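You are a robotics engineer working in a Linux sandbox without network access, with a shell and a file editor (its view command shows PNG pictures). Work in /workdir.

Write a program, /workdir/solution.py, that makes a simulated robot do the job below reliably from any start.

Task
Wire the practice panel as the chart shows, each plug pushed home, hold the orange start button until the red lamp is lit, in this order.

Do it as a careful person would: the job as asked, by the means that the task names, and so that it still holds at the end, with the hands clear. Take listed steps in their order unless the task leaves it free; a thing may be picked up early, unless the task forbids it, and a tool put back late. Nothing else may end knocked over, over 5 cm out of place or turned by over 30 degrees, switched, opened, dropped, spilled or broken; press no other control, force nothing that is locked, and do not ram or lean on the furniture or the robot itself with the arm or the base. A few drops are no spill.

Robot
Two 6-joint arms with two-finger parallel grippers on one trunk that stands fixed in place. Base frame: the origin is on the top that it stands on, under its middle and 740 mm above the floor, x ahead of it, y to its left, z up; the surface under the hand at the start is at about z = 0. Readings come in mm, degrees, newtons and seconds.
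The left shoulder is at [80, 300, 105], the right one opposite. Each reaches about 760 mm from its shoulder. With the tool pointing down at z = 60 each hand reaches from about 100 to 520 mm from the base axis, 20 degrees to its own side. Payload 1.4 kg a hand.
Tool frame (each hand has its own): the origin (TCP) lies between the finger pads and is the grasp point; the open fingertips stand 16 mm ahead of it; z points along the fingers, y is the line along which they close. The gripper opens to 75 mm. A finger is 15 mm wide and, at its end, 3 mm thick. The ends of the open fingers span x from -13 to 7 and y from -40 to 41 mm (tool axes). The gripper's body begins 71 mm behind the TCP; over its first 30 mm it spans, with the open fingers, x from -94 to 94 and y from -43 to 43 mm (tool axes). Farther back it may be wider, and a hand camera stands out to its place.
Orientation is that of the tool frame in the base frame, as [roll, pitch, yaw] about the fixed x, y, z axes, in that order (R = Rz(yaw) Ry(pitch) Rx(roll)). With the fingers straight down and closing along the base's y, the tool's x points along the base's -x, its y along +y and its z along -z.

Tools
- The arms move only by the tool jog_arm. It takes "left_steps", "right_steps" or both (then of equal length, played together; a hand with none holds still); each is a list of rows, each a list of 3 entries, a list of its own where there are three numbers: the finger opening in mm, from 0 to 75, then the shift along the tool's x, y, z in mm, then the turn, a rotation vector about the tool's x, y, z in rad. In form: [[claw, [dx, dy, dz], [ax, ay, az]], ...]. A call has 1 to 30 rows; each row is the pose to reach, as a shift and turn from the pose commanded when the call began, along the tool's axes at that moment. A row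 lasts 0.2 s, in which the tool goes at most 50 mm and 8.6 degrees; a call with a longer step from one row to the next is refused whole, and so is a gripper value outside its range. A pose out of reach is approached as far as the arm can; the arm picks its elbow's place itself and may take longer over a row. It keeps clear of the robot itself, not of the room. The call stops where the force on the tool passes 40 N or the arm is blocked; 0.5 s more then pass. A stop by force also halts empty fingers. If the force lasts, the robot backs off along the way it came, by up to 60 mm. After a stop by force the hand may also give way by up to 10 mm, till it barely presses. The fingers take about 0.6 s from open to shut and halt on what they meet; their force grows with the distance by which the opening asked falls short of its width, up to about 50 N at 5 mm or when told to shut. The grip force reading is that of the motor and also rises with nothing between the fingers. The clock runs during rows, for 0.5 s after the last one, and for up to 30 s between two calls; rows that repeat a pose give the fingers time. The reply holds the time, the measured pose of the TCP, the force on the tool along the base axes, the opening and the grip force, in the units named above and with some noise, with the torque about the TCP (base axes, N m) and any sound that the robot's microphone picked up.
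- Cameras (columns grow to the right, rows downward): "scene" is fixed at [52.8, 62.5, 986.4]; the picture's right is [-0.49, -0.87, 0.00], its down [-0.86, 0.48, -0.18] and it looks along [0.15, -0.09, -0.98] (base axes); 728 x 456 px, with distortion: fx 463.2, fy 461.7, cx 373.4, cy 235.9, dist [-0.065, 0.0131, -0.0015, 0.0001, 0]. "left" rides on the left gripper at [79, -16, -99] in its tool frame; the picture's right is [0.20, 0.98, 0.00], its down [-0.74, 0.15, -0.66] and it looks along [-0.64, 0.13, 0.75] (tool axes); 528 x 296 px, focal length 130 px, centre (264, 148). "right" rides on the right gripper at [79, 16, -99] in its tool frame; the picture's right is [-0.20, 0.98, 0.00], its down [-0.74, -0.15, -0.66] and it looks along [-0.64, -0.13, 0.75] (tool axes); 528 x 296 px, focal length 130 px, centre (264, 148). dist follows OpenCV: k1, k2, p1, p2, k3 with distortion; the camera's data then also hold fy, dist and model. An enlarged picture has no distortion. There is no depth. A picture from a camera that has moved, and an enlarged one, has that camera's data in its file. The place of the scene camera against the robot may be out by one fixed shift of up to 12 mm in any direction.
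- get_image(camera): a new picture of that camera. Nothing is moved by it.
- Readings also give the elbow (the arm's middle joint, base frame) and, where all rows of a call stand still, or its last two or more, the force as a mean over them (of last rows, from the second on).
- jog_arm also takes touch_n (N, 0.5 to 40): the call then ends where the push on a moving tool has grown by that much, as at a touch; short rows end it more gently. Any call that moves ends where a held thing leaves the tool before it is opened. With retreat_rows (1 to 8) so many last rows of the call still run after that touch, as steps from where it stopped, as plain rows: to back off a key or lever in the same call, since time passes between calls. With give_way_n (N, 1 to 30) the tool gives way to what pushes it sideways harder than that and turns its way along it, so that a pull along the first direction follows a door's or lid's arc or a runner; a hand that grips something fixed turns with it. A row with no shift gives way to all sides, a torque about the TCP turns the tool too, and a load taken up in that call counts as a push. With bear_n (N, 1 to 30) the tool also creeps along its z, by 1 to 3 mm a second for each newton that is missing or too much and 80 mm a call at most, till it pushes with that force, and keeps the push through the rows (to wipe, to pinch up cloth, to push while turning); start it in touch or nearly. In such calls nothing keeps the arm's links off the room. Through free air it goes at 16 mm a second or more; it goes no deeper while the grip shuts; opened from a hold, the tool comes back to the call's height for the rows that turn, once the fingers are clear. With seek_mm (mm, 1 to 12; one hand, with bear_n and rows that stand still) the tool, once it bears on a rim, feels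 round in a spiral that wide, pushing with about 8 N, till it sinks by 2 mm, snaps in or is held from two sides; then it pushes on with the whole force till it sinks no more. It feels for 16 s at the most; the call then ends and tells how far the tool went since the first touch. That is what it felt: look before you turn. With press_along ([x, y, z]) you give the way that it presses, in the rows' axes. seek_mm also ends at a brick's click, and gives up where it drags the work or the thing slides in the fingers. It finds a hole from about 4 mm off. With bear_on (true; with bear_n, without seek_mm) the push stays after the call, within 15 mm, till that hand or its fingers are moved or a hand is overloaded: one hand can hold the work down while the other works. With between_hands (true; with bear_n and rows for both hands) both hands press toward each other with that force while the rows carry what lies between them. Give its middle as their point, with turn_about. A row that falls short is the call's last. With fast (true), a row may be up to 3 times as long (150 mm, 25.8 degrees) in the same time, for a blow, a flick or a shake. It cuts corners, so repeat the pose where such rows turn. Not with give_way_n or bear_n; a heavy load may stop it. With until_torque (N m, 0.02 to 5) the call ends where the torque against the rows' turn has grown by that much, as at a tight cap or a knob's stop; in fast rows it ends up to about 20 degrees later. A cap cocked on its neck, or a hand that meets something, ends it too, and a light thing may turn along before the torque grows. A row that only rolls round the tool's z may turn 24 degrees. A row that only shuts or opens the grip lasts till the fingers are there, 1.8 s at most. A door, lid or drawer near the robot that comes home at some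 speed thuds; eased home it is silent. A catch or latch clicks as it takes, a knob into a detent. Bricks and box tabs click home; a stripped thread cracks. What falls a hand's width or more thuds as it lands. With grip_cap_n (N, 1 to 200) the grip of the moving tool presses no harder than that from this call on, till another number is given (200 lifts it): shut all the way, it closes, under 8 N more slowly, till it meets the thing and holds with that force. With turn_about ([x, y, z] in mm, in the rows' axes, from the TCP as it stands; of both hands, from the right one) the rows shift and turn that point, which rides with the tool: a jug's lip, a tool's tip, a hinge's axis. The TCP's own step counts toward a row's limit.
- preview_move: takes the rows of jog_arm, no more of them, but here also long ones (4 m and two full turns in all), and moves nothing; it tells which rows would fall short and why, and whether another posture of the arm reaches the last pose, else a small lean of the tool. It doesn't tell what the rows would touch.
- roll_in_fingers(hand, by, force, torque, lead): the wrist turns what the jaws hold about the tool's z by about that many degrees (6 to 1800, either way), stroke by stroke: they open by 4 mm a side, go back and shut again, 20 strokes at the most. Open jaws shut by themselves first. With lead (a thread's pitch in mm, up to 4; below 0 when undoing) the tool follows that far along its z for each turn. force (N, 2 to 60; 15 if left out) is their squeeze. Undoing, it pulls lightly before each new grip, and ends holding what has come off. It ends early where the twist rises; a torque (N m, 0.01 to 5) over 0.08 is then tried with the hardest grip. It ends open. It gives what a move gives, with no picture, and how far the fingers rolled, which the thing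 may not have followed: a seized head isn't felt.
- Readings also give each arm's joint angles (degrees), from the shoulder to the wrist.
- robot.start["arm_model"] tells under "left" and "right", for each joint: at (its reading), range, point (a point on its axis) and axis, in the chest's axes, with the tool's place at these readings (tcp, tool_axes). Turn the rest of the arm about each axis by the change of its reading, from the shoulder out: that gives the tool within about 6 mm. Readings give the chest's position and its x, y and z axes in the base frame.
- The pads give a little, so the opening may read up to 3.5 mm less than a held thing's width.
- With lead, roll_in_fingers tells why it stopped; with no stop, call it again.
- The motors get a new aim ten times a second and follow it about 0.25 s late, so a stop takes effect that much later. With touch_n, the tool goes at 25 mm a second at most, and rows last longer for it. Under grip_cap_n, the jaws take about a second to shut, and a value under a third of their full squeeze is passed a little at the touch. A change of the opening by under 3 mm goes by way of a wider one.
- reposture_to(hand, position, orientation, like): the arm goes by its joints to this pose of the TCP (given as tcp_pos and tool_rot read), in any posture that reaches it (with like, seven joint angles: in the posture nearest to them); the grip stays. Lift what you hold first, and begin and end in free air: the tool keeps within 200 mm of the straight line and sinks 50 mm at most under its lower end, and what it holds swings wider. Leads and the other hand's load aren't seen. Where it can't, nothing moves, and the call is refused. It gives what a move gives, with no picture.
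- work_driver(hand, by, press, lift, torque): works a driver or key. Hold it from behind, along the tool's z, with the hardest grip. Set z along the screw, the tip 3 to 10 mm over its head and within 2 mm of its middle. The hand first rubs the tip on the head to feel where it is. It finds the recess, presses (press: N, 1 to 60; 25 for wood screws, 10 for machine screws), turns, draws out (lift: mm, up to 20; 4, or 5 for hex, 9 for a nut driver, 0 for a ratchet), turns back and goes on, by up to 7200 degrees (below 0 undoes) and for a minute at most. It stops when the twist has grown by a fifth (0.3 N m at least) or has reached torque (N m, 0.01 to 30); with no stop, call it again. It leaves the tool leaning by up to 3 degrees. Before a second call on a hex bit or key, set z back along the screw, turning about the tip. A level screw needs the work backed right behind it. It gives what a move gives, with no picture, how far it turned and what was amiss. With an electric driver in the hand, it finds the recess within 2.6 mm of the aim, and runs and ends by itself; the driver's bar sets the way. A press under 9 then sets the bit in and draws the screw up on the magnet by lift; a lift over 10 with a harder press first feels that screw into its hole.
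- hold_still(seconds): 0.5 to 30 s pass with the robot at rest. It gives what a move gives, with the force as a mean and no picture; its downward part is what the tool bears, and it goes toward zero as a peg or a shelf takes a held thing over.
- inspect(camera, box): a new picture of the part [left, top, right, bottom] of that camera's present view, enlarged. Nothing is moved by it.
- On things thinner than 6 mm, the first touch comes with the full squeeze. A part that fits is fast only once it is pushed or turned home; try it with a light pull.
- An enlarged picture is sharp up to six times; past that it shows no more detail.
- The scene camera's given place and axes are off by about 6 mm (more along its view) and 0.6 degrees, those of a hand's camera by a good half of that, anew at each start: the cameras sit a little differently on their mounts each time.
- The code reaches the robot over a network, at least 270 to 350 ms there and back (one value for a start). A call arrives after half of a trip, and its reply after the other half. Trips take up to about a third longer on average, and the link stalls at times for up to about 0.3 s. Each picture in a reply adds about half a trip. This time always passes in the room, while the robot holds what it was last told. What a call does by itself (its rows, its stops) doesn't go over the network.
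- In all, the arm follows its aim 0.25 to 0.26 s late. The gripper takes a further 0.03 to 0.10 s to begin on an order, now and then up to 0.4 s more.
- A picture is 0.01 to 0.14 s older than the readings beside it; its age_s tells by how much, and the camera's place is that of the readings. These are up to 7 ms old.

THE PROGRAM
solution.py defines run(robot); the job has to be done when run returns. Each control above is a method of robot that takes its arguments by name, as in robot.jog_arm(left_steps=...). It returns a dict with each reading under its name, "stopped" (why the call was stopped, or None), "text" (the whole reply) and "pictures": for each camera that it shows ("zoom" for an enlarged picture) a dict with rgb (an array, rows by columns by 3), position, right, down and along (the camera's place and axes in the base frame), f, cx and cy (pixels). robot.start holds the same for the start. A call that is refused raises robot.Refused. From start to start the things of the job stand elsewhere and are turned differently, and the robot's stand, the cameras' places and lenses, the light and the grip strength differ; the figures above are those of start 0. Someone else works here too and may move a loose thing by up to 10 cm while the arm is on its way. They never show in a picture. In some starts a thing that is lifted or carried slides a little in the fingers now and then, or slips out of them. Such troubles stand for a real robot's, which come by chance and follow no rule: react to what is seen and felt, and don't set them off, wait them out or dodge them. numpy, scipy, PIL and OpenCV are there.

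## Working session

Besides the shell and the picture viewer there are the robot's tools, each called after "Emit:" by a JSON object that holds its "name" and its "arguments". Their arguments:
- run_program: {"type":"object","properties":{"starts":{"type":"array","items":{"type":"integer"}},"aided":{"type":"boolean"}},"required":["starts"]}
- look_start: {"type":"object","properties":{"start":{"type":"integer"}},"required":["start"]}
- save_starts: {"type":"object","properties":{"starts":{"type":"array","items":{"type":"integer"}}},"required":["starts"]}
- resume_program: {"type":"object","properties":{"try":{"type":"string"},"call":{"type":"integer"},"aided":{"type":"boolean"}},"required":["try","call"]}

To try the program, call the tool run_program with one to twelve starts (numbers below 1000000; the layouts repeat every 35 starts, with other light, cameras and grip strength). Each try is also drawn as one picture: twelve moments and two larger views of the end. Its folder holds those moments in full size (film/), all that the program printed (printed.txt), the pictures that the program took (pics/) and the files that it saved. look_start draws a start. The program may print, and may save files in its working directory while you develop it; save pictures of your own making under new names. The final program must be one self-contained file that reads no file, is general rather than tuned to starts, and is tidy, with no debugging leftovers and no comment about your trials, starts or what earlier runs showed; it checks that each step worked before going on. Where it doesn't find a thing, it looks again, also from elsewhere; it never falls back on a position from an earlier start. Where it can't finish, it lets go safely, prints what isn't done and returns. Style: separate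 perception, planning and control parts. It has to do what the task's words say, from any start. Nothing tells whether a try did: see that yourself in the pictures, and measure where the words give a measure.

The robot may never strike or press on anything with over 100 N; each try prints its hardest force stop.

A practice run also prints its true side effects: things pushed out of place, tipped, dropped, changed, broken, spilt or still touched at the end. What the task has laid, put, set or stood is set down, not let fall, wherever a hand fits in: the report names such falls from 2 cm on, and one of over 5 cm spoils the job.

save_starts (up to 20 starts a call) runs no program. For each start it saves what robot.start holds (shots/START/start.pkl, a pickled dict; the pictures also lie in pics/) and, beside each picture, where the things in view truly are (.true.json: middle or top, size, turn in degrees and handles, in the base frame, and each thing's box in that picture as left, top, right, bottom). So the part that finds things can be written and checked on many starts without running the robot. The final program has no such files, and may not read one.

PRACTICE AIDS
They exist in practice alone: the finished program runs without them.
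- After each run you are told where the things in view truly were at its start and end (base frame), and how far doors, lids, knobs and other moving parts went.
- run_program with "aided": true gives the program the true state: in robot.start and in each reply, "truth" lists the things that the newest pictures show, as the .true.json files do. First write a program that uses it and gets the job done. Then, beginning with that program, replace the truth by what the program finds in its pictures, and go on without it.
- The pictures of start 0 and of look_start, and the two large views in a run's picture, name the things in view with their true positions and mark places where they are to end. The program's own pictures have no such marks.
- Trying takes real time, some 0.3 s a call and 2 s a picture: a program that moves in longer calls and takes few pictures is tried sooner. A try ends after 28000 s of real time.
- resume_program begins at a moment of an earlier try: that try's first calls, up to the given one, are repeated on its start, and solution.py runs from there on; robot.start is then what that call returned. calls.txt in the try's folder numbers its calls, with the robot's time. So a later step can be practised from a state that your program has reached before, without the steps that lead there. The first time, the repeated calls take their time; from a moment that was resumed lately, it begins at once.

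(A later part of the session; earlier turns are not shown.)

```bash
cd /workdir && cat parts/a_geometry.py parts/b_models.py
```

```text
"""Wire the practice panel as its chart shows, then hold START until the RUN lamp is lit.

Every plug is picked from above, turned in the fingers against the panel's edge until it points
nearly along them, steered over its socket by the hand's camera and pushed home.

The parts are: geometry, models of the things and the robot, perception, planning, control, the job.
Lengths are in mm, angles in degrees. All places are in the panel's frame: the origin is on the table
under the panel's middle, x points away from the operator, y to the left and z up.
"""
from contextlib import suppress
from dataclasses import dataclass, field
from functools import partial, reduce
from itertools import combinations, product

import cv2
import numpy as np
from scipy.optimize import least_squares
from scipy.sparse.csgraph import dijkstra
from scipy.spatial.transform import Rotation

# ======================================================================================================
# Geometry
# ======================================================================================================

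UP = np.array([0.0, 0.0, 1.0])
IDENTITY = np.eye(4)


def unit(v):
    v = np.asarray(v, float)
    return v / np.maximum(np.linalg.norm(v, axis=-1, keepdims=True), 1e-12)


def length(v):
    return np.linalg.norm(v, axis=-1)


def heading(degrees):
    """Level unit vectors."""
    angle = np.radians(degrees)
    return np.stack([np.cos(angle), np.sin(angle), 0 * angle], -1)


def bearing(v):
    return np.degrees(np.arctan2(v[..., 1], v[..., 0]))


def dipped(azimuth, slope):
    """Unit vectors with a bearing that point below the level by a slope."""
    angle = np.radians(slope)[..., None]
    return np.cos(angle) * heading(azimuth) - np.sin(angle) * UP


def dip(v):
    return np.degrees(np.arctan2(-v[..., 2], length(v[..., :2])))


def angle_between(a, b):
    return np.degrees(np.arccos(np.clip((unit(a) * unit(b)).sum(-1), -1, 1)))


def turn(axis, degrees):
    """Rotation matrices about one axis."""
    cross = np.cross(np.eye(3), unit(axis))
    angle = np.radians(degrees)[..., None, None]
    return np.eye(3) + np.sin(angle) * cross + (1 - np.cos(angle)) * cross @ cross


def rotvec(R):
    return Rotation.from_matrix(R).as_rotvec(degrees=True)


def from_rotvec(v):
    return Rotation.from_rotvec(v, degrees=True).as_matrix()


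def turn_onto(a, b):
    """The least rotation that takes direction a to direction b."""
    return from_rotvec(unit(np.cross(a, b)) * angle_between(a, b))


def pose(R, p):
    T = np.zeros(np.broadcast_shapes(np.shape(R)[:-2], np.shape(p)[:-1]) + (4, 4))
    T[..., :3, :3], T[..., :3, 3], T[..., 3, 3] = R, p, 1
    return T


def frame(z, y, origin):
    """The pose with the given z axis whose y axis is nearest to the given one."""
    z, x = unit(z), unit(np.cross(y, z))
    return pose(np.stack(np.broadcast_arrays(x, np.cross(z, x), z), -1), origin)


def inv(T):
    return np.linalg.inv(T)


def apply(T, points):
    """Points moved by one pose, or by each pose of a stack."""
    points = np.asarray(points, float)
    shift = T[..., :3, 3] if points.ndim == 1 or T.ndim == 2 else T[..., None, :3, 3]
    return points @ np.swapaxes(T[..., :3, :3], -1, -2) + shift


def shifted(T, offset):
    return pose(T[..., :3, :3], T[..., :3, 3] + np.asarray(offset, float))


def nudged(T, change):
    """T turned about its own origin by the rotation vector change[:3] and shifted by change[3:]."""
    return pose(from_rotvec(change[:3]) @ T[:3, :3], T[:3, 3] + change[3:])


def change_between(A, B):
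    """The change for which nudged(A, change) is B."""
    return np.concatenate([rotvec(B[..., :3, :3] @ np.swapaxes(A[..., :3, :3], -1, -2)),
                           B[..., :3, 3] - A[..., :3, 3]], -1)


def placed(R, local, world):
    """The pose with rotation R that brings a point of its own frame to a point of the world."""
    return pose(R, world - R @ local)


def nearest_rotation(columns):
    u, _, vt = np.linalg.svd(np.array(columns, float).T)
    return u @ vt


def grid(*ranges):
    return [values.ravel() for values in np.meshgrid(*ranges)]


def cube(middle, half):
    return middle + half * np.stack(grid([-1, 1], [-1, 1], [-1, 1]), 1)


def disc(middle, radius):
    return middle + radius * heading(np.arange(12) * 30.0)


def segment_distance(points, a, b):
    share = np.clip((points - a) @ (b - a) / ((b - a) @ (b - a)), 0, 1)
    return length(points - a - share[..., None] * (b - a))


def box_distance(points, low, high):
    out = np.maximum(np.asarray(low) - points, points - np.asarray(high))
    return length(np.maximum(out, 0)) + np.minimum(out.max(-1), 0)
# ======================================================================================================
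# Models of the things and the robot
# ======================================================================================================

PANEL_HALF, PANEL_TOP = np.array([85.0, 150.0]), 52.0
SOCKET_TOP, SOCKET_RADIUS, BUTTON_TRAVEL = 54.5, 7.5, 4.0
SOCKETS = {'+24 V': (12, 122), '0 V': (-48, 122), 'FUSE 1': (12, 76), 'FUSE 2': (-48, 76),
           'JOG 13': (-8, 27), 'JOG 14': (-52, 27), 'START 13': (-8, -25), 'START 14': (-52, -25),
           'RUN X1': (-8, -75), 'RUN X2': (-52, -75), 'READY X1': (-8, -122), 'READY X2': (-52, -122)}
# name: x, y, radius, foot, top, colour
FITTINGS = {'FUSE': (48, 76, 8, 52, 62, 'dark'), 'JOG': (48, 27, 13.5, 58, 66, 'orange'),
            'START': (48, -25, 13.5, 58, 66, 'orange'), 'RUN': (48, -75, 14.2, 52, 62, 'red'),
            'READY': (48, -122, 14.2, 52, 62, 'green'), 'SUPPLY': (48, 122, 17, 52, 52, 'cyan')}
ROUND_PARTS = {name: (x, y, SOCKET_RADIUS, PANEL_TOP, SOCKET_TOP, {'+24 V': 'red', '0 V': 'blue'}.get(name, 'dark'))
               for name, (x, y) in SOCKETS.items()} | FITTINGS
LEAD_COLOURS, LEAD_LENGTH = ('red', 'yellow', 'green', 'blue'), 350.0

# The chart leans on a stand and shows the panel enlarged. Its origin is the middle of its lower edge.
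CHART_SCALE, CHART_MIDDLE, CHART_SIZE = 1.26, 156.0, np.array([195.0, 420.0, 268.0])
CHART_SLOPE = np.array([np.cos(np.radians(61.5)), 0, np.sin(np.radians(61.5))])
CHART_NORMAL = np.cross([0, 1, 0], -CHART_SLOPE)

# Boxes (low corner, high corner): the panel, its sockets, its buttons, and the neighbouring work place.
FIXED_BOXES = [([-85, -150, 0], [85, 150, PANEL_TOP]), ([-60, -130, 0], [20, 130, SOCKET_TOP]),
               ([34, -137, 0], [62, 85, 66]), ([215, 450, 0], [500, 950, 330])]
WORK_ZONE = ([-345, -560], [290, 560])
CHART_ZONE, BACK_WALL = ([150, -340, 0], [450, 340, 280]), 405.0

# A plug's origin is where the pin leaves the body; z runs along the pin and y stands on a flat of the body.
PIN_LENGTH, BODY_LENGTH, PLUG_RADIUS, BOOT_END = 18.0, 34.0, 6.0, 42.0
PIN_TIP, PLUG_MIDDLE = np.array([0, 0, PIN_LENGTH]), np.array([0, 0, -15.0])

# Where a plug picked off the table lies between the pads (tool frame), and how far behind its origin.
PINCH, HOLD_BACK, FINGER_TIP = np.array([-1.0, 0, 10.5]), 23.0, 16.0
FINGER_MARK, SHUT_TIPS = np.array([4.2, 1.5, 15.3]), np.array([2.0, 0, FINGER_TIP])
HELD_GAPS = (9.5, 14.0)


def top_of(name):
    x, y, _, _, top, _ = ROUND_PARTS[name]
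    return np.array([x, y, top], float)


def on_chart(x, y):
    return (CHART_MIDDLE + CHART_SCALE * x) * CHART_SLOPE + [0, CHART_SCALE * y, 0]


def seated_plug(socket):
    return frame(-UP, [0, 1, 0], top_of(socket))


def held_plug(angle, hold_back=HOLD_BACK, sunk=0.0):
    """A plug in the tool's frame, turned by an angle from the fingers toward the camera and sunk away from it."""
    R = turn([0, 1, 0], np.float64(angle))
    return pose(R, PINCH + np.asarray(hold_back)[..., None] * R[..., 2] - np.asarray(sunk)[..., None] * R[..., 0])


def grip_angle(held):
    return np.degrees(np.arctan2(held[0, 2], held[2, 2]))


def grip_place(held):
    """The hold_back and sunk of a held plug."""
    sunk, _, along = apply(inv(held), PINCH)
    return -along, sunk


def lathe(profile, sides):
    """Corners of a many-sided solid of revolution from (z, radius across the flats) pairs."""
    ring = heading((np.arange(sides) + 0.5) * 360 / sides) / np.cos(np.pi / sides)
    return np.concatenate([radius * ring + z * UP for z, radius in profile])


PLUG_PARTS = {'body': lathe([(0, 6), (-31, 6), (-BODY_LENGTH, 4.7)], 8),
              'boot': lathe([(-BODY_LENGTH, 3.7), (-BOOT_END, 2.5)], 12),
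              'pin': lathe([(0, 2), (15.5, 2), (PIN_LENGTH, 0.8)], 12)}


class Kinematics:
    """Closed-form kinematics of one arm in the robot's frame, from the robot's description of its joints.

    The joints are swing, shoulder, elbow, wrist pitch, wrist yaw and roll."""

    USED = [0, 1, 3, 4, 5, 6]

    def __init__(self, description, chest):
        self.at, self.limits, points, axes = (np.array(description[key], float)[self.USED]
                                              for key in ('at', 'range', 'point', 'axis'))
        self.points, self.axes = points + chest, unit(axes)
        self.home = pose(nearest_rotation(description['tool_axes']), np.array(description['tcp']) + chest)
        self.foot = self.points[0] * [1, 1, 0]
        wrist = self.points[5] + self.axes[5] * ((self.points[4] - self.points[5]) @ self.axes[5])
        self.wrist_in_tool = apply(inv(self.home), wrist)
        chain = (np.array([*self.points[1:4], wrist]) - self.foot) @ np.array([heading(bearing(wrist - self.foot)), UP]).T
        self.shoulder = chain[0]
        self.nose = wrist + 72 * unit(np.cross(wrist - self.points[3], np.cross(UP, wrist - self.foot)))
        self.upper, self.fore, self.neck = length(np.diff(chain, axis=0))
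        self.signs = np.sign([self.axes[0, 2], 1, 1, 1, self.axes[4] @ -self.home[:3, 0], self.axes[5] @ self.home[:3, 2]])
        self.zero = np.zeros(6)
        self.zero = self.at - self.solve(self.home)[0]

    def links(self, q):
        """How the joint angles (..., 6) move each link from where the description has it."""
        T, moves = IDENTITY, []
        for point, axis, change in zip(self.points, self.axes, np.moveaxis(q - self.at, -1, 0)):
            T = T @ placed(turn(axis, change), point, point)
            moves.append(T)
        return moves

    def forward(self, q):
        return self.links(q)[-1] @ self.home

    def skeleton(self, q):
        """The shoulder, the elbow, the forearm's end, the wrist, and the wrist's motor that stands out ahead of it."""
        moves = self.links(q)
        return np.stack([apply(moves[0], self.points[1]), apply(moves[1], self.points[2]), apply(moves[2], self.points[3]),
                         apply(moves[5] @ self.home, self.wrist_in_tool), apply(moves[3], self.nose)], -2)

    def solve(self, T):
        """Joint angles for tool poses (..., 4, 4), and how far they keep from the arm's limits."""
        wrist = apply(T, self.wrist_in_tool) - self.foot
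        ahead = heading(bearing(wrist))
        x, y, z = (T[..., :3, k] for k in range(3))
        x_left, y_left, z_left = ((axis * np.cross(UP, ahead)).sum(-1) for axis in (x, y, z))
        pitch = np.arctan2((z * ahead).sum(-1), z[..., 2]) % (2 * np.pi)
        out = length(wrist[..., :2]) - self.neck * np.sin(pitch) - self.shoulder[0]
        up = wrist[..., 2] - self.neck * np.cos(pitch) - self.shoulder[1]
        span = np.hypot(out, up)

        def corner(a, b, c):
            return np.arccos(np.clip((a * a + b * b - c * c) / (2 * a * b), -1, 1))
        shoulder = np.arctan2(out, up) - corner(self.upper, span, self.fore)
        elbow = np.pi - corner(self.upper, self.fore, span)
        angles = [np.radians(bearing(wrist)), shoulder, elbow, pitch - shoulder - elbow,
                  np.arcsin(np.clip(z_left, -1, 1)), np.arctan2(x_left, y_left)]
        q = np.degrees(np.stack(angles, -1)) * self.signs + self.zero
        return q, np.minimum(self.margin(q), self.upper + self.fore - 3 - span)

    def margin(self, q):
        return np.minimum(q - self.limits[:, 0], self.limits[:, 1] - q).min(-1)


class ArmModel:
    """Where a hand and its camera truly are for given joint readings.

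    It learns the joints' offsets and the foot's pose from sightings of the panel. What is left over at the
    latest sighting is kept as a fix for the moves close by. The joints' stiffness is in N mm to the degree."""

    STIFFNESS = np.radians([80, 80, 80, 10, 10, 10]) * 1000
    SPREAD = np.r_[3, 3, 3, 3, 3, 3, 1, 1, 1, 15, 15, 3]
    SCATTER = np.r_[0.4, 0.4, 0.4, 1.5, 1.5, 1.5]

    def __init__(self, kinematics, robot_pose, seat):
        self.kinematics, self.seat = kinematics, seat
        self.drawn_foot = robot_pose @ pose(np.eye(3), kinematics.foot)
        self.errors, self.fix, self.sightings = np.zeros(12), IDENTITY, []

    @property
    def base(self):
        return self.fix @ nudged(self.drawn_foot, self.errors[6:]) @ pose(np.eye(3), -self.kinematics.foot)

    @property
    def foot(self):
        return apply(self.base, self.kinematics.foot)

    @property
    def doubt(self):
        """By how many degrees and millimetres the camera's pose may be out."""
        return [(4.0, 20.0), (1.9, 10.0), (1.4, 7.0), (1.0, 5.0)][min(len(self.sightings), 3)]

    def tool(self, q):
        return self.base @ self.kinematics.forward(q + self.errors[:6])

    def skeleton(self, q):
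        return apply(self.base, self.kinematics.skeleton(q + self.errors[:6]))

    def solve(self, T):
        true, margin = self.kinematics.solve(inv(self.base) @ T)
        q = true - self.errors[:6]
        return q, np.minimum(margin + 2, self.kinematics.margin(q))

    def aim_to_press(self, q, point, force):
        """The aim of the motors with which a point of the tool presses down with a force at these joint angles."""
        sinks = apply(self.tool(q[..., None, :]), point)[..., 2] - apply(self.tool(q[..., None, :] + np.eye(6)), point)[..., 2]
        return q + force * np.degrees(sinks) / self.STIFFNESS

    def learn(self, q, camera):
        self.sightings = [(p, c) for p, c in self.sightings if np.abs(p - q).max() > 8] + [(q, camera)]
        joints, cameras = map(np.array, zip(*self.sightings))
        self.fix, tools = IDENTITY, cameras @ inv(self.seat)

        def misfit(errors):
            self.errors = errors
            return np.r_[(change_between(self.tool(joints), tools) / self.SCATTER).ravel(), errors / self.SPREAD]
        self.errors = least_squares(misfit, self.errors, loss='soft_l1', f_scale=2, x_scale=self.SPREAD, max_nfev=12).x
        self.fix = tools[-1] @ inv(self.tool(q))
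```

```bash
cd /workdir && cat parts/f_planning.py
```

```text
# ======================================================================================================
# Planning
# ======================================================================================================

BEST_GRIP_ANGLE, GRIP_ANGLES = 30.0, (10.0, 43.0)
PICK_OPENING, RELEASE_OPENING, WIDE_OPEN = 27.0, 20.0, 74.0
PIVOT_HEIGHT, PIVOT_SWING, WRIST_GIVE = 65.0, 54.0, 5.0
LEASH, SNAP_FORCE = 255.0, 20.0

# Ways to straddle a plug, tighter and tighter: the opening, how far off its middle, the least free room, the cost.
STRADDLES = [(PICK_OPENING, 0, 0, 0), (19, 0, 0, 1.5), (19, 2.5, 0, 2.5), (19, -2.5, 0, 2.5), (19, 4.5, -2, 4), (19, -4.5, -2, 4)]


def hand_balls(opening, camera_y):
    """Balls (x, y, z, radius) that cover a hand with some room for error, in the tool's frame."""
    finger = [(5, 14, 2), (-2, 14, 2), (3.5, 5, 3.5), (-9, 5, 3.5), (2, -8, 5.5), (-20, -7, 5.5), (-27, -15, 7), (0, -24, 8),
              (-35, -24, 8), (-44, -34, 10), (-2, -44, 11), (-28, -44, 11), (-53, -44, 11), (-67, -53, 12), (-82, -62, 14)]
    return np.array([(x, side * (opening / 2 + 0.8 * r), z, r) for x, z, r in finger for side in (-1, 1)]
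                    + [(x, y, -77, 18) for x in (-6, -44, -82) for y in (-30, 0, 30)]
                    + [(-44, 0, z, 38) for z in (-110, -140, -170)]
                    + [(20, 0, -122, 16), (55, camera_y / 2, -118, 16), (88, camera_y, -109, 26)])


def plug_balls(held):
    along = np.array([(16, 2.5), (8, 2.5), (-4, 6.5), (-17, 6.5), (-30, 6.5)])
    return np.c_[apply(held, along[:, :1] * UP), along[:, 1]]


def tilted(camera_side, tilt):
    """Tool rotations with the fingers down and the camera toward a level direction, sunk by a tilt."""
    angle = np.radians(tilt)[..., None]
    return frame(-np.cos(angle) * UP - np.sin(angle) * camera_side, np.cross(camera_side, UP), np.zeros(3))[..., :3, :3]


def shortfall(value, wanted):
    return np.maximum(1 - value / wanted, 0) ** 2


@dataclass
class Choice:
    """A planned tool pose, what it costs, and the direction and the finger opening that belong to it."""
    cost: float
    tool: np.ndarray
    way: np.ndarray = None
    opening: float = None


@dataclass
class Room:
    """What the hands have to keep clear of."""
    pole: np.ndarray
    chart: np.ndarray = None
    seated: dict = field(default_factory=dict)

    def plug_distance(self, points):
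        return reduce(np.minimum, [segment_distance(points, top_of(socket), top_of(socket) + 65 * UP) - PLUG_RADIUS
                                   for socket in self.seated], np.full(points.shape[:-1], 999.0))

    def sight_room(self, eyes, target):
        """How far the lines of sight to a target pass from the seated plugs."""
        return self.plug_distance(target + np.linspace(0, 1, 25)[:, None] * (eyes - target)[:, None]).min(1)

    def solid_distance(self, points):
        """How far points are from the panel and the plugs in it."""
        return np.minimum(box_distance(points, *FIXED_BOXES[0]), self.plug_distance(points))

    def distance(self, points):
        x, _, z = np.moveaxis(points, -1, 0)
        from_pole = length(points[..., :2] - self.pole[:2])
        distances = [z, BACK_WALL - x, from_pole - 26, np.maximum(from_pole - 52, z - 40), self.plug_distance(points)]
        distances += [box_distance(points, *box) for box in FIXED_BOXES]
        if self.chart is None:
            distances.append(box_distance(points, *CHART_ZONE))
        else:
            local = apply(inv(self.chart), points)
            behind = box_distance(local, CHART_SIZE * [0, -0.5, 0], CHART_SIZE * [1, 0.5, 1])
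            distances.append(np.maximum(local @ CHART_NORMAL, behind) - 10)
        return reduce(np.minimum, distances)


class Planner:
    """Chooses poses and routes for one arm while the other stands still. It shuns postures that have failed."""

    def __init__(self, room, arm, other):
        self.room, self.arm, self.other, self.shunned = room, arm, other, []

    def shun(self, tool):
        self.shunned.append(self.arm.model.solve(tool)[0])

    def own_room(self, q, balls):
        """The least free room between a hand and its own arm or the camera pole, for a stack of joint angles."""
        model = self.arm.model
        hand, joints = apply(model.tool(q), balls[:, :3]), model.skeleton(q)
        upper_arm = joints[:, :1] + np.linspace(0, 0.8, 6)[:, None] * (joints[:, 1:2] - joints[:, :1])
        distances = [length(hand[:, :, None] - upper_arm[:, None]).min(2) - 42, length(hand[..., :2] - self.room.pole[:2]) - 26,
                     segment_distance(hand, model.foot, model.foot + 90 * UP) - 50]
        return (reduce(np.minimum, distances) - balls[:, 3]).min(1)

    def other_distance(self, points):
        other = self.other
        chain = [other.model.foot, *other.model.skeleton(other.q)]
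        rods = [*zip(chain, chain[1:], (55, 50, 45, 45, 42)), (chain[4], other.tool[:3, 3], 65), (chain[4], other.camera[:3, 3], 40)]
        return reduce(np.minimum, [segment_distance(points, a, b) - radius for a, b, radius in rods])

    def clearance(self, q, opening, held=None):
        """The least free room around the arm for a stack of joint angles."""
        model = self.arm.model
        balls = hand_balls(opening, model.seat[1, 3])
        balls = balls if held is None else np.r_[balls, plug_balls(held)]
        joints = model.skeleton(q)
        links = [joints[:, k] + share * (joints[:, k + 1] - joints[:, k]) for k in (0, 1) for share in (0.25, 0.5, 0.75, 1)]
        points = np.concatenate([apply(model.tool(q), balls[:, :3]), np.stack(links, 1), joints[:, 3:]], 1)
        distances = np.minimum(self.room.distance(points), self.other_distance(points)) - np.r_[balls[:, 3], [45] * 8, 42, 42]
        return np.minimum(distances.min(1), self.own_room(q, balls))

    @staticmethod
    def slack(tools, anchor):
        """How much farther the hand can take a lead from its fixed end."""
        return np.full(tools.shape[:-2], LEASH) - (0 if anchor is None else length(tools[..., :3, 3] - anchor))

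    def rate(self, stages, opening, least=0.0, wanted=12.0, held=None, anchor=None):
        """What it costs to go through each row of tool poses (stage, option, 4, 4); infinite where it cannot."""
        stages = np.asarray(stages)
        q, margin = self.arm.model.solve(stages)
        margin = margin.min(0)
        costs, able = np.full(len(margin), np.inf), np.flatnonzero(margin > 1.5)
        if len(able):
            q = q[:, able]
            clear = np.min([self.clearance(stage, opening, held) for stage in q], 0)
            clear = np.minimum(clear, self.slack(stages[:, able], anchor).min(0))
            twist = ((q[0, :, 4] - 90) / 60) ** 2 + (q[0, :, 5] / 150) ** 2
            twist += sum(9 * shortfall(length(q - failed).min(0), 50) for failed in self.shunned)
            costs[able] = np.where(clear < least, np.inf, twist + 4 * shortfall(margin[able], 10) + 4 * shortfall(clear, wanted))
        return costs

    @staticmethod
    def ranked(costs, tools, ways=None, opening=None):
        return [Choice(costs[i], tools[i], None if ways is None else ways[i], opening)
                for i in np.argsort(costs) if np.isfinite(costs[i])]

    def rests(self):
        """Folded poses off to the arm's own side, where it is out of the way and out of the picture."""
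        model = self.arm.model
        ahead, outward = bearing(model.base[:3, 0]), np.sign(model.kinematics.foot[1])
        swing, reach = grid(np.r_[-30:91:15.0], [230.0, 270.0])
        way = heading(ahead + outward * swing)
        tools = pose(tilted(-way, np.full(len(way), 35.0)), model.foot + reach[:, None] * way + 200 * UP)
        return self.ranked(self.rate([tools], WIDE_OPEN, 5, 60) + ((swing - 55) / 50) ** 2 + reach / 200, tools)

    def outlooks(self, target, stand_off, clearance, tilts=(10, 25, 40, 55), slants=(0,)):
        """Poses from which the camera has a target in free view: ahead of the fingers, or by a slant between them."""
        azimuth, tilt, roll, distance, slant = grid(np.r_[0:360:20.0], tilts, [-30.0, 0, 30], stand_off, slants)
        R = tilted(heading(azimuth), tilt) @ turn(UP, roll)
        tools = pose(R, target - distance[:, None] * (R @ turn([0, 1, 0], -slant))[:, :, 2])
        hidden = shortfall(self.room.sight_room(apply(tools, self.arm.model.seat[:3, 3]), target), 12)
        return self.ranked(self.rate([tools], WIDE_OPEN, clearance, clearance + 30) + (tilt / 90) ** 2 + 2 * hidden, tools)

    def lookouts(self, target):
        """Outlooks from which the plug in the other hand is seen from the side."""
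        choices = self.outlooks(target, [130.0, 170.0, 220.0, 280.0, 350.0], 20, (0, 12, 24, 36, 48), (0, 25, 50))
        for choice in choices:
            sight = apply(choice.tool, self.arm.model.seat[:3, 3]) - target
            sideways, steepness = abs(unit(sight) @ self.other.tool[:3, 1]), dip(-sight)
            hidden = self.room.sight_room(np.array([target + sight]), target + 20 * UP)[0] < 4
            choice.cost += 8 * shortfall(sideways, 0.85) + 20 * (sideways < 0.35) + 3 * hidden + length(sight) / 150
            choice.cost += ((steepness - 35) / 14) ** 4
        return sorted((choice for choice in choices if choice.cost < 20), key=lambda choice: choice.cost)

    def unlike(self, choices, count):
        """The best choice and others that differ most from it and from each other in their joint angles."""
        q = self.arm.model.solve(np.array([choice.tool for choice in choices]).reshape(-1, 4, 4))[0]
        costs, taken = np.array([choice.cost for choice in choices]), [0][:len(choices)]
        while 0 < len(taken) < min(count, len(choices)):
            taken.append(int((length(q[:, None] - q[taken]).min(1) - 12 * costs).argmax()))
        return [choices[i] for i in taken]

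    def grasps(self, plug, others=()):
        """Ways to take a loose plug by its body, best first. Each way is the direction to come in from."""
        axis = plug[:3, 2]
        azimuth, tip, lean = grid(np.r_[0:360:18.0], np.r_[-24:25:8.0], np.r_[-24:25:8.0])
        R = tilted(heading(bearing(axis) + azimuth), -tip) @ turn([1, 0, 0], lean)
        across, skew, along = np.moveaxis(axis @ R, 1, 0)
        skew, to_turn = np.degrees(np.arcsin(skew.clip(-1, 1))), np.abs(np.degrees(np.arctan2(across, along)) - BEST_GRIP_ANGLE)
        fair = np.abs(skew) < 20
        R, plain = R[fair], (to_turn / 15 + 3 * (to_turn > PIVOT_SWING + 6) + (lean / 14) ** 2 + (skew / 13) ** 2)[fair]
        ways, choices = unit(UP - R[:, 2:, 1] * R[:, :, 1] - 0.5 * R[:, :, 2]), []
        for opening, aside, least, extra in STRADDLES:
            if choices and choices[0].cost < plain.min() + extra + 1:
                break
            tools = placed(R, PINCH + [0, aside, 0], apply(plug, [0, 0, -HOLD_BACK]))
            tips = apply(tools, [[1, side * (opening / 2 + 1.5), FINGER_TIP] for side in (-1, 1)])
            costs = plain + extra + self.rate([shifted(tools, rise * ways) for rise in (8, 45)], opening, least, 5)
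            balls = hand_balls(opening, self.arm.model.seat[1, 3])[8:]
            sunk = (self.room.solid_distance(apply(shifted(tools, -2 * UP), balls[:, :3])) - balls[:, 3]).min(1)
            costs += np.where(sunk < least - 2, np.inf, 3 * shortfall(sunk, 8))
            for other in others:
                apart = segment_distance(tips, apply(other, [0, 0, -BOOT_END]), apply(other, PIN_TIP)).min(1)
                costs += 12 * shortfall(apart - PLUG_RADIUS, 9)
            choices = sorted(choices + self.ranked(costs, tools, ways, opening), key=lambda choice: choice.cost)
        return choices

    def pivots(self, held, here, toward, far_end=None, anchor=None):
        """Poses in which a wall of the panel has turned a held plug upright. Each way leads back from that wall.

        To spare the wrist, the hand may come at the wall askew."""
        angle = grip_angle(held)
        turned = np.clip(BEST_GRIP_ANGLE - WRIST_GIVE * np.sign(angle - BEST_GRIP_ANGLE) - angle, -PIVOT_SWING, PIVOT_SWING)
        walls, outs = square_outline(PIVOT_HEIGHT * UP, PANEL_HALF, 11)
        site, askew, extra = grid(np.arange(len(walls)), np.r_[-30:31:6.0], [0.0, 10.0])
        sites, ways = walls[site] + PLUG_RADIUS * outs[site], heading(bearing(outs[site]) + askew)
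        tools = placed(tilted(np.sign(turned) * ways, angle + turned - np.sign(turned) * extra), PINCH, sites)
        start = self.pivot_start(held, tools, ways)
        costs = self.rate([tools, start, shifted(start, 45 * UP)], 2 * PLUG_RADIUS, 0, 6, anchor=anchor)
        costs += self.rate([start], 2 * PLUG_RADIUS, 0, 6, held) / 2 + 1.5 * (extra > 0) + (askew / 18) ** 2
        costs += 0 if far_end is None else np.maximum(length(sites - far_end) - 150, 0) / 25
        return self.ranked(costs + length(sites - here) / 60 + length(sites - toward) / 150, tools, ways)

    @staticmethod
    def pivot_start(held, tool, way):
        """The pose from which the pin sets out toward the wall, low enough to ride up it."""
        tip = apply(tool @ held, PIN_TIP)
        beyond = ((apply(tool, PINCH) - tip) * way).sum(-1) - PLUG_RADIUS
        return shifted(tool, (beyond[..., None] + 12) * way - np.clip(tip[..., 2:] - 24, 0, 16) * UP)

    def insertions(self, held, socket, anchor=None):
        """Tool poses with the held plug home in a socket. The camera sees the socket, and the arm has room to push."""
        model = self.arm.model
        tools = seated_plug(socket) @ pose(turn(UP, np.r_[0:360:10.0]), np.zeros(3)) @ inv(held)
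        stages = [tools, shifted(tools, (PIN_LENGTH + 4) * UP), shifted(tools, 70 * UP)]
        costs = self.rate(stages, RELEASE_OPENING, 0, 14, anchor=anchor)
        aims = model.aim_to_press(model.solve(tools)[0], held[:3, 3], SNAP_FORCE + 2)
        costs += 3 * shortfall(self.own_room(aims, hand_balls(0, model.seat[1, 3])) + 15, 25).clip(0, 3)
        costs += 3 * shortfall(model.kinematics.margin(aims) + 2, 6).clip(0, 3)
        free = self.room.sight_room(apply(stages[1], model.seat[:3, 3]), top_of(socket))
        return self.ranked(costs + np.where(free < 4, np.inf, 4 * shortfall(free, 22)), tools)

    def berths(self, held, near, others, anchor=None):
        """Poses that lay a held plug on the open table, as flat as the hand can. Each way is its pin's direction."""
        sites = np.concatenate([square_outline(np.zeros(3), PANEL_HALF + apart, 7)[0] for apart in (70, 120)])
        site, azimuth = grid(np.arange(len(sites)), np.r_[0:360:30.0])
        side = np.sign(grip_angle(held))
        R = tilted(heading(azimuth), np.full(len(site), np.clip(grip_angle(held) - 90 * side, -24, 24)))
        tools, balls = placed(R, PINCH, sites[site]), np.r_[plug_balls(held), hand_balls(0, 0)[:4]]
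        tools = shifted(tools, -(apply(tools[0], balls[:, :3])[:, 2] - balls[:, 3]).min() * UP)
        costs = self.rate([shifted(tools, rise * UP) for rise in (8, 60)], RELEASE_OPENING, 0, 6, anchor=anchor)
        costs += sum(8 * shortfall(length(sites[site] - other[:3, 3]), 70) for other in others)
        return self.ranked(costs + length(sites[site] - near) / 80, tools, side * heading(azimuth))

    def presses(self, button, lamp):
        """Poses with the shut fingertips on a button and a lamp in the camera's view."""
        azimuth, tilt = grid(np.r_[0:360:15.0], [0.0, 10, 20, 30])
        tools = placed(tilted(heading(azimuth), tilt), SHUT_TIPS, button)
        costs = self.rate([shifted(tools, rise * UP) for rise in (6, 35, 70)], 0, 0, 5)
        crowd = self.room.plug_distance(apply(tools, hand_balls(0, 0)[:, :3])).min(1)
        eyes = apply(tools, self.arm.model.seat[:3, 3])
        hidden = shortfall(self.room.sight_room(eyes, lamp), 20) + shortfall(angle_between(lamp - eyes, button - eyes), 12)
        return self.ranked(costs + ((tilt - 15) / 20) ** 2 + 4 * shortfall(crowd, 50) + 4 * hidden, tools)

    def route(self, goal, opening, held=None, anchor=None):
        """Joint angles to pass on the way to a goal, keeping clear of everything; None if there is no way."""
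        model, ends = self.arm.model, np.array([self.arm.q, goal])
        lifted = [model.solve(shifted(model.tool(ends), rise * UP))[0] for rise in (30, 70, 130)]
        raised = [ends + [0, -back, fold, -fold / 2, 0, 0] for back, fold in ((10, 0), (20, 8), (35, 25), (45, 15))]
        aside = [model.solve(shifted(model.tool(ends), 70 * way + 30 * UP))[0] for way in heading(np.r_[0:360:60.0])]
        for passes, leeway in ((lifted + raised, 2), (lifted + raised + aside, 7)):
            nodes = np.r_[ends, np.clip(np.concatenate(passes), *(model.kinematics.limits + [3, -3]).T)]
            order = self.cheapest_way(nodes, leeway, opening, held, anchor)
            if order:
                return nodes[order]

    def cheapest_way(self, nodes, leeway, opening, held, anchor):
        """The nodes to pass from the first to the second. No room on the way is by a leeway tighter than at the ends."""
        pairs = np.array(np.triu_indices(len(nodes), 1))
        shares = (1 - np.cos(np.linspace(0, np.pi, 17)))[:, None] / 2
        paths = nodes[pairs[0], None] + shares * (nodes[pairs[1]] - nodes[pairs[0]])[:, None]
        tools = self.arm.model.tool(paths)
        steps = length(np.diff(tools[..., :3, 3], axis=1)) + 1.5 * length(np.diff(paths, axis=1))
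        clear, slack = self.clearance(paths.reshape(-1, 6), opening, held).reshape(len(paths), -1), self.slack(tools, anchor)
        over_panel = np.maximum(1 - box_distance(tools[..., :2, 3], -PANEL_HALF, PANEL_HALF) / 60, 0).clip(0, 1)
        toll = 1 + 25 * shortfall(np.minimum(clear, slack), 30) + 8 * shortfall(tools[..., 2, 3], 110 + 90 * over_panel)
        costs = 30 + (steps * (toll[:, 1:] + toll[:, :-1]) / 2).sum(1)
        allowed = np.all([room.min(1) > min(0, room[0, 0], room[0, -1]) - leeway for room in (clear, slack)], 0)
        graph = np.zeros((len(nodes), len(nodes)))
        graph[tuple(pairs[:, allowed])] = costs[allowed]
        totals, before = dijkstra(graph, directed=False, indices=0, return_predecessors=True)
        if not np.isfinite(totals[1]):
            return []
        order = [1]
        while before[order[0]] != 0:
            order.insert(0, before[order[0]])
        return nodes[order]
```

```bash
cd /workdir && cat parts/g_control.py
```

```text
# ======================================================================================================
# Control
# ======================================================================================================


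class Setback(Exception):
    """A step did not work."""


class Rig:
    """Passes calls on to the robot, and keeps its latest readings and the sounds it has heard."""

    def __init__(self, robot):
        self.robot, self.start, self.readings, self.sounds = robot, robot.start, dict(robot.start), []

    def call(self, control, **arguments):
        try:
            reply = getattr(self.robot, control)(**arguments)
        except self.robot.Refused as refusal:
            raise Setback(f'{control} was refused: {refusal}')
        self.readings.update(reply)
        self.sounds += [line for line in reply['text'].splitlines() if line.startswith('heard')]
        return reply

    def heard(self, sound, since):
        return any(sound in line for line in self.sounds[since:])

    def picture(self, camera, whole=None, points=None):
        """A new picture, enlarged to the given points as far as the whole view has them."""
        if points is None:
            return self.call('get_image', camera=camera)['pictures'][camera]
        pixels = np.clip(whole.project(points), 0, whole.size)
        size = whole.size * np.clip((np.ptp(pixels, axis=0) / whole.size).max(), 1 / 6, 0.98)
        corner = np.clip((pixels.min(0) + pixels.max(0) - size) / 2, 0, whole.size - size)
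        box = [int(round(value)) for value in (*corner, *(corner + size))]
        return self.call('inspect', camera=camera, box=box)['pictures']['zoom']


def eased(effort):
    """Rising shares of a move, a row each, that start and end gently and do at most one unit of effort."""
    for count in range(2, 999):
        speeds = np.minimum(1, np.minimum(np.arange(1, count + 1) / 2.5, np.arange(count, 0, -1) ** 1.5 / 6))
        if speeds.sum() >= effort:
            return np.cumsum(speeds) / speeds.sum()


class Arm:
    """One arm. It moves in joint space, with the motors' aim ahead of the joints by their friction (in degrees)."""

    FRICTION = np.array([0.2, 0.5, 0.42, 0.42, 0.35, 0.3])
    ROW_MM, ROW_DEGREES, ROWS = 36.0, 7.0, 30

    def __init__(self, rig, name, robot_pose):
        self.rig, self.name = rig, name
        self.first_picture = rig.start['pictures'][name]
        self.kinematics = Kinematics(rig.start['arm_model'][name], np.array(rig.start['chest position']))
        self.model = ArmModel(self.kinematics, robot_pose, inv(self.read_tool(rig.start)) @ camera_pose(self.first_picture))
        self.lead, self.opening = np.zeros(6), float(np.clip(self.gap, 0, 75))

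    def read_tool(self, readings):
        angles, position = (readings[f'{self.name}_{key}'] for key in ('tool_rot', 'tcp_pos'))
        return pose(Rotation.from_euler('xyz', angles, degrees=True).as_matrix(), position)

    @property
    def q(self):
        return self.kinematics.solve(self.read_tool(self.rig.readings))[0]

    @property
    def unloaded(self):
        """The joint angles that the arm would go to if it pressed on nothing."""
        return self.q + self.lead - self.lead.clip(-self.FRICTION, self.FRICTION)

    @property
    def tool(self):
        return self.model.tool(self.q)

    @property
    def camera(self):
        return self.tool @ self.model.seat

    @property
    def gap(self):
        return self.rig.readings[f'{self.name}_finger_gap']

    def look(self, points=None):
        picture = self.rig.picture(self.name, View(self.first_picture, self.camera, (0, 0)), points)
        return View(picture, self.camera, self.model.doubt)

    def look_at_hand(self, points):
        """A view of points of the tool's frame, posed in that frame."""
        return View(self.rig.picture(self.name, View(self.first_picture, self.model.seat, (0, 0)), points), self.model.seat, (0, 0))

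    def jog(self, changes, **options):
        rows = [[self.opening, change[:3, 3].tolist(), np.radians(rotvec(change[:3, :3])).tolist()] for change in changes]
        return self.rig.call('jog_arm', **{f'{self.name}_steps': rows}, **options)

    def set_fingers(self, opening, **options):
        self.opening = float(opening)
        self.jog([IDENTITY] * 3, **options)

    def move(self, waypoints, pace=1.0, pressing=False, **options):
        """Go through joint angles. Tells whether a force stopped the arm."""
        corners = np.r_[[self.unloaded], np.clip(waypoints, *(self.kinematics.limits + [0.6, -0.6]).T)]
        path = np.concatenate([np.linspace(a, b, 2 + int(np.abs(b - a).max()))[1:] for a, b in zip(corners, corners[1:])])
        leads, turned_at = [self.lead.clip(-self.FRICTION, self.FRICTION)], corners[0]
        for q in path:
            going = np.abs(q - turned_at) > 0.04
            leads.append(np.where(going, np.sign(q - turned_at), leads[-1] / self.FRICTION).clip(-1, 1) * self.FRICTION)
            turned_at = np.where(going, q, turned_at)
        aims = np.r_[corners[:1], path] + leads
        tools = self.kinematics.forward(aims)
        changes = change_between(tools[:-1], tools[1:])
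        efforts = np.maximum(length(changes[:, :3]) / self.ROW_DEGREES, length(changes[:, 3:]) / self.ROW_MM) / pace
        done = np.r_[0, np.cumsum(efforts + 1e-9)]
        shares = np.r_[0, eased(done[-1]), 1]
        rows = self.kinematics.forward(np.stack([np.interp(shares * done[-1], done, aim) for aim in aims.T], 1))
        for first in range(1, len(rows), self.ROWS):
            if self.jog(inv(rows[first - 1]) @ rows[first:first + self.ROWS], **options)['stopped']:
                self.lead = np.zeros(6)
                return True
        self.lead = aims[-1] - self.q
        if not pressing:
            slid = np.abs(self.q - corners[0]) > 0.12
            self.lead = np.where(slid & (np.abs(leads[-1]) >= self.FRICTION), leads[-1], self.lead.clip(-self.FRICTION, self.FRICTION))
        return False

    def glide(self, goal, pace=0.4, **options):
        """Move the tool along a straight line. Tells whether a force stopped it."""
        start = self.model.tool(self.unloaded)
        change = change_between(start, goal)
        shares = np.linspace(0, 1, 2 + int(length(change) / 8))[1:]
        q, margin = self.model.solve(np.array([nudged(start, share * change) for share in shares]))
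        if margin[-1] < -2.5:
            raise Setback(f'the {self.name} arm cannot reach its goal')
        return self.move(q, pace, **options)

    def settle(self, goal, point, tolerance, tries=3):
        """Glide until a point of the tool is where the goal pose has it."""
        for _ in range(tries):
            if self.glide(goal):
                raise Setback(f'the {self.name} hand met something')
            if length(apply(self.tool, point) - apply(goal, point)) < tolerance:
                break

    def bear(self, goal, point, force, pace=0.12):
        """Go to a pose close by, with the aim so far beyond it that a point of the tool presses down with a force."""
        return self.move([self.model.aim_to_press(self.model.solve(goal)[0], point, force)], pace, pressing=True)
```

```bash
cd /workdir && cat parts/h_skills.py
```

```text
# ======================================================================================================
# Skills: what one arm does by sight
# ======================================================================================================

HOME_TOLERANCE = 1.3


class Worker:
    """An arm with its planner and its camera. Its partner works the other arm, and watches when it plugs in.

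    held is the pose of the plug in its fingers. far_end is where the lead's other plug is, and anchor the same
    if that one is seated."""

    def __init__(self, room, arm, other):
        self.room, self.arm, self.planner = room, arm, Planner(room, arm, other)
        self.partner = self.colour = self.held = self.anchor = self.far_end = None
        self.seats, self.resting, self.watching = [], False, False

    def travel(self, goal, opening=None):
        """Go to a tool pose by a free route."""
        arm, loaded = self.arm, self.held is not None
        arm.opening, arm.model.fix = arm.opening if opening is None else opening, IDENTITY
        self.resting = self.watching = False
        for _ in range(2):
            route = self.planner.route(arm.model.solve(goal)[0], max(arm.gap, arm.opening), self.held, self.anchor if loaded else None)
            if route is None:
                raise Setback(f'the {arm.name} arm has no free route')
            if arm.move(route, 0.7 if loaded else 1.0):
                raise Setback(f'the {arm.name} arm met something on its way')
            if length(arm.tool[:3, 3] - goal[:3, 3]) < 15:
                return
        raise Setback(f'the {arm.name} arm fell short')

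    def lift(self, height):
        """Raise the tool straight up, as far as the arm can."""
        for rise in (height, height / 2, height / 4):
            with suppress(Setback):
                return self.arm.glide(shifted(self.arm.tool, rise * UP))

    def rest(self):
        """Draw the arm back to its own side."""
        for choice in [] if self.resting else self.planner.rests()[:4]:
            try:
                self.travel(choice.tool, WIDE_OPEN)
                self.resting = True
                break
            except Setback:
                self.lift(30)
        if not self.resting:
            raise Setback(f'the {self.arm.name} arm cannot draw back')

    # --- Seeing ---

    def sight(self, points):
        """Look at some points. If the panel is in the view, learn from it where the hand truly is."""
        view = self.arm.look(points)
        if locate_on_panel(view):
            self.arm.model.learn(self.arm.q, view.pose)
        return view

    def sight_fingers(self):
        """Learn where the camera sits on the hand from the open fingers, until two pictures agree on it."""
        arm = self.arm
        if len(self.seats) < 2 or np.sort(length(np.array(self.seats) - arm.model.seat[:3, 3]))[1] > 0.7:
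            seat = find_camera_seat(arm.look_at_hand(cube(FINGER_MARK * [1, 0, 0.7], [1, 60, 22])), arm.gap)
            if seat is not None:
                self.seats.append(seat[:3, 3])
                arm.model.seat = pose(seat[:3, :3], np.median(self.seats, 0))

    def calibrate(self):
        """Learn the camera's seat and the arm's errors from several views of the fingers and the panel."""
        self.sight_fingers()
        for choice in self.planner.unlike(self.planner.outlooks(PANEL_TOP * UP, [130.0, 190.0], 45), 9):
            with suppress(Setback):
                self.travel(choice.tool, WIDE_OPEN)
                self.sight_fingers()
                self.sight(cube(PANEL_TOP * UP, [115, 180, 0]))
            if len(self.arm.model.sightings) >= 4:
                break

    def watch(self, socket):
        """Go to where the camera has a socket and the partner's plug in view from the side, if it can."""
        for choice in self.planner.unlike(self.planner.lookouts(top_of(socket))[:80], 3):
            with suppress(Setback):
                self.travel(choice.tool, WIDE_OPEN)
                self.watching = self.sight(disc(top_of(socket), 90)).located
            if self.watching:
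                break

    def sight_lying(self, plug, radius):
        """The loose plug that is nearest to where one was, and the other plugs in view."""
        middle = apply(plug, PLUG_MIDDLE)
        for wider in (1, 1.6):
            near_panel = radius > 100 and self.room.solid_distance(middle) < 50
            view = (self.sight if near_panel else self.arm.look)(disc(middle, wider * radius))
            ignored = unlikely_pixels(view, self.room)
            found = {colour: find_lying_plugs(view, colour, ignored, plug if colour == self.colour else None)
                     for colour in LEAD_COLOURS}
            if found[self.colour]:
                found[self.colour].sort(key=lambda sighting: length(sighting.middle - middle) - 30 * sighting.worth)
                return found[self.colour].pop(0).pose, [sighting.pose for sighting in sum(found.values(), [])]
        raise Setback(f'no {self.colour} plug lies under the {self.arm.name} hand')

    def sight_rise(self, socket):
        """How far a plug stands out of a socket that is in view; None if none is seen in it."""
        lookers = [self] + [self.partner] * self.partner.watching
        views = [worker.sight(cube(top_of(socket) + 15 * UP, [45, 45, 20])) for worker in lookers]
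        rises = [find_standing_plug(view, self.colour, socket) for view in views if view.located]
        rises = [rise for rise in rises if rise is not None]
        return np.mean(rises) if rises else None

    def examine(self, socket):
        """How far a plug stands out of a socket, looked at from several sides; None if the socket is empty."""
        rises = []
        for choice in self.planner.unlike(self.planner.outlooks(top_of(socket) + 15 * UP, [110.0, 150.0], 25, (25, 40)), 4):
            with suppress(Setback):
                self.travel(choice.tool, WIDE_OPEN)
                rises += [rise for rise in [self.sight_rise(socket)] if rise is not None]
            if len(rises) > 1 or rises and rises[0] < HOME_TOLERANCE / 2:
                break
        return np.mean(rises) if rises else None

    def check_grip(self):
        if not HELD_GAPS[0] < self.arm.gap < HELD_GAPS[1]:
            self.held = None
            raise Setback(f'the {self.colour} plug is not in the fingers')

    def sight_held(self, own=None, side=None):
        """See how the plug lies in the fingers, in a view of the hand's own camera and maybe one from the side."""
        self.check_grip()
        own = own or self.arm.look_at_hand(cube(PINCH + [12, 0, 10], [36, 12, 30]))
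        own.pose = self.arm.model.seat
        if side:
            side.pose = inv(self.arm.tool) @ side.pose
        for views in [[own, side], [side], [own]] if side else [[own]]:
            sighting = find_held_plug(views, self.colour, self.held)
            if sighting:
                self.held = sighting.pose
                return sighting

    def sight_socket(self, socket):
        """Where the held pin's tip is from the top of a socket, by pictures that show both."""
        close, wide = (np.r_[disc(top_of(socket), radius), apply(self.arm.tool, cube(PINCH, 10))] for radius in (52, 130))
        own = self.sight(close)
        if not own.located and not self.sight(wide).located:
            raise Setback(f'the {self.arm.name} camera does not make out the panel around socket {socket}')
        self.sight_held(own, self.partner.sight(close) if self.partner.watching else None)
        return apply(self.arm.tool @ self.held, PIN_TIP) - top_of(socket)

    # --- Picking up and laying down ---

    def choose_grasp(self, plug, others):
        choices = self.planner.grasps(plug, others)
        if not choices:
            raise Setback(f'the {self.arm.name} hand cannot take the {self.colour} plug where it lies')
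        return min(choices[:40], key=lambda c: c.cost + length(change_between(self.arm.tool, c.tool)[:3]) / 30)

    def approach(self, plug, grasp):
        """Come close over a loose plug, following it by sight. Gives its pose and the grasp."""
        for _ in range(4):
            self.travel(shifted(grasp.tool, 70 * grasp.way), PICK_OPENING)
            before, (plug, others) = grasp, self.sight_lying(plug, 130)
            grasp = self.choose_grasp(plug, others)
            if length(change_between(before.tool, grasp.tool)) < 45:
                self.arm.opening = grasp.opening
                self.arm.settle(shifted(grasp.tool, 24 * grasp.way), PINCH, 3)
                before, (plug, others) = grasp, self.sight_lying(plug, 55)
                grasp = self.choose_grasp(plug, others)
                if length(change_between(before.tool, grasp.tool)) < 20:
                    return plug, grasp
        raise Setback(f'the {self.colour} plug does not lie still')

    def grip(self, plug):
        self.arm.set_fingers(0, grip_cap_n=200)
        self.held = held_plug(grip_angle(inv(self.arm.tool) @ plug))
        self.check_grip()

    def let_go(self):
        self.arm.set_fingers(RELEASE_OPENING)
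        self.held = None
        self.lift(60)

    def pick(self, plug, grasp):
        """Set the fingertips on the ground to both sides of a loose plug, grip it and lift it."""
        arm = self.arm
        plug, grasp = self.approach(plug, grasp)
        arm.opening = grasp.opening
        arm.settle(shifted(grasp.tool, 13 * grasp.way), PINCH, 1.5)
        arm.glide(shifted(grasp.tool, -2 * grasp.way), 0.15, pressing=True)
        arm.bear(shifted(grasp.tool, -2 * UP), SHUT_TIPS, 2.5)
        self.grip(plug)
        arm.glide(shifted(arm.tool, 40 * grasp.way))
        self.sight_held()

    def lay_down(self, berth):
        self.travel(shifted(berth.tool, 50 * UP))
        self.arm.glide(shifted(berth.tool, -2 * UP), 0.2, pressing=True)
        self.let_go()

    # --- Turning the plug in the fingers ---

    def pivot(self, toward):
        """Turn the plug in a light grip by leading its pin against the panel's wall until it lies flat on it."""
        arm = self.arm
        choices = self.planner.pivots(self.held, arm.tool[:3, 3], toward, self.far_end, self.anchor)
        if not choices:
            raise Setback('there is no place to turn the plug')
        end, way = choices[0].tool, choices[0].way
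        start = self.planner.pivot_start(self.held, end, way)
        self.travel(shifted(start, 45 * UP))
        self.sight(disc(apply(end, PINCH) - 50 * way - 13 * UP, 85))
        self.check_grip()
        arm.settle(start, PINCH, 2)
        arm.set_fingers(0, grip_cap_n=2)
        try:
            beyond, apart = 10.0, np.inf
            for _ in range(5):
                arm.glide(shifted(end, -beyond * way), 0.1, pressing=True)
                before, apart = apart, (apply(arm.tool, PINCH) - apply(end, PINCH)) @ way + 3.5
                if apart < 0 or before - apart < 0.6:
                    break
                beyond += min(1.5 + 1.2 * apart, 6)
            pressed = arm.tool
            arm.glide(shifted(pressed, -4 * way), pressing=True)
        finally:
            arm.set_fingers(0, grip_cap_n=200)
        self.held = held_plug(grip_angle(inv(pressed) @ frame(-UP, way, UP)), grip_place(self.held)[0] - 1, 2.5)
        arm.glide(shifted(arm.tool, 12 * way))
        self.lift(50)
        self.sight_held()

    def is_straight(self):
        return bool(GRIP_ANGLES[0] < grip_angle(self.held) < GRIP_ANGLES[1])

    def straighten(self, toward):
        """Bring the plug nearly in line with the fingers."""
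        for _ in range(4):
            if not self.is_straight():
                self.pivot(toward)
        if not self.is_straight():
            raise Setback(f'the {self.colour} plug does not turn in the fingers')

    # --- Plugging in ---

    def upright(self):
        """The tool's rotation in which the held plug points straight down."""
        return turn_onto((self.arm.tool @ self.held)[:3, 2], -UP) @ self.arm.tool[:3, :3]

    def line_up(self, socket):
        """Bring the pin's tip just over the socket's hole."""
        arm = self.arm
        for step in range(7):
            off = self.sight_socket(socket)
            lean, tip = angle_between((arm.tool @ self.held)[:3, 2], -UP), apply(self.held, PIN_TIP)
            if not GRIP_ANGLES[0] - 5 < grip_angle(self.held) < GRIP_ANGLES[1] + 4:
                raise Setback(f'the {self.colour} plug lies askew in the fingers')
            if off[2] < -2:
                self.lift(20)
            elif length(off[:2]) < 0.7 + 0.12 * step and off[2] < 6.5 and lean < 3:
                return
            else:
                height = 6 if off[2] > 14 else 3.5
                R = self.upright() if height > 5 or lean > 1.8 else arm.tool[:3, :3]
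                arm.settle(placed(R, tip, top_of(socket) + height * UP), tip, 0.1 + 0.12 * height)

    def push_home(self, socket):
        """Push a plug whose pin is in the socket until it snaps in, rocking it if it binds. Tells whether it is home."""
        arm, rig, front = self.arm, self.arm.rig, self.held[:3, 3]
        upright, since = self.upright(), len(rig.sounds)
        for force, rock in ((12, 0), (SNAP_FORCE, 0), (SNAP_FORCE, 2), (SNAP_FORCE, -2), (27, 0)):
            if arm.bear(placed(upright @ turn([0, 1, 0], np.float64(rock)), front, top_of(socket)), front, force):
                break
            if rig.heard('snap', since):
                break
        arm.bear(placed(upright, front, top_of(socket)), front, 2, 0.3)
        off = self.sight_socket(socket)
        return length(off[:2]) < 3 and off[2] + PIN_LENGTH < (4 if rig.heard('snap', since) else 0.8)

    def plug_in(self, socket):
        """Lead the pin into the socket and push it home. Tells whether that worked."""
        for _ in range(3):
            self.line_up(socket)
            self.arm.bear(shifted(self.arm.tool, -11 * UP), apply(self.held, PIN_TIP), 3, 0.08)
            off = self.sight_socket(socket)
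            if off[2] < -3 and length(off[:2]) < 3 and self.push_home(socket):
                return True
            self.lift(25)
        return False

    def leave_seated(self, socket):
        """Let go of a plug in a socket. Tells whether it is then seen to be home."""
        self.room.seated[socket] = self.colour
        self.let_go()
        rise = self.sight_rise(socket)
        return rise is not None and rise < HOME_TOLERANCE

    def insert(self, socket):
        """Put the held plug into a socket, from one side after another. Tells whether it was seen to stay home."""
        tried = []
        for _ in range(3):
            self.partner.rest()
            self.straighten(top_of(socket))
            choices = self.planner.insertions(self.held, socket, self.anchor)
            if not choices:
                raise Setback(f'the {self.arm.name} hand cannot reach socket {socket}')
            tool = min(choices, key=lambda c: c.cost + 5 * sum(length(change_between(c.tool, t)[:3]) < 35 for t in tried)).tool
            try:
                self.travel(shifted(tool, (PIN_LENGTH + 30) * UP))
                self.check_grip()
                self.partner.watch(socket)
                if self.plug_in(socket):
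                    return self.leave_seated(socket)
            except Setback:
                self.check_grip()
                self.lift(30)
            tried += [tool] * self.is_straight()
        raise Setback(f'the {self.colour} plug does not go into socket {socket}')

    def reseat(self, socket, rise):
        """Take hold of a plug that stands out of its socket, and push it home. Tells whether it was seen to stay so."""
        choices = self.planner.insertions(held_plug(BEST_GRIP_ANGLE), socket)
        if not choices:
            raise Setback(f'the {self.arm.name} hand cannot reach socket {socket}')
        self.travel(shifted(choices[0].tool, 60 * UP), PICK_OPENING)
        self.partner.watch(socket)
        try:
            for height in (35, rise):
                self.sight(disc(top_of(socket), 70))
                self.arm.settle(shifted(choices[0].tool, height * UP), PINCH, 1.2)
            self.grip(seated_plug(socket))
            self.sight_socket(socket)
            self.push_home(socket)
        finally:
            home = self.leave_seated(socket)
        return home

    # --- Pressing the button ---

    def hold_start(self, press):
        """Hold START down until the RUN lamp is seen to light. Tells whether it did."""
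        arm, around = self.arm, disc((top_of('START') + top_of('RUN')) / 2, 85)
        self.travel(shifted(press.tool, 70 * UP), 0)
        for height in (20, 4):
            self.sight(around)
            arm.settle(shifted(press.tool, height * UP), SHUT_TIPS, 1.5)
        try:
            view = self.sight(around)
            if not view.located:
                raise Setback(f'the {arm.name} camera does not make out the button')
            unlit = lamp_glow(view)
            for force in (5, 5, 9, 9, 14, 14):
                arm.bear(shifted(press.tool, -BUTTON_TRAVEL * UP), SHUT_TIPS, force)
                arm.rig.call('hold_still', seconds=2)
                if is_lit(lamp_glow(self.sight(around)), unlit):
                    return True
            return False
        finally:
            self.lift(70)
```

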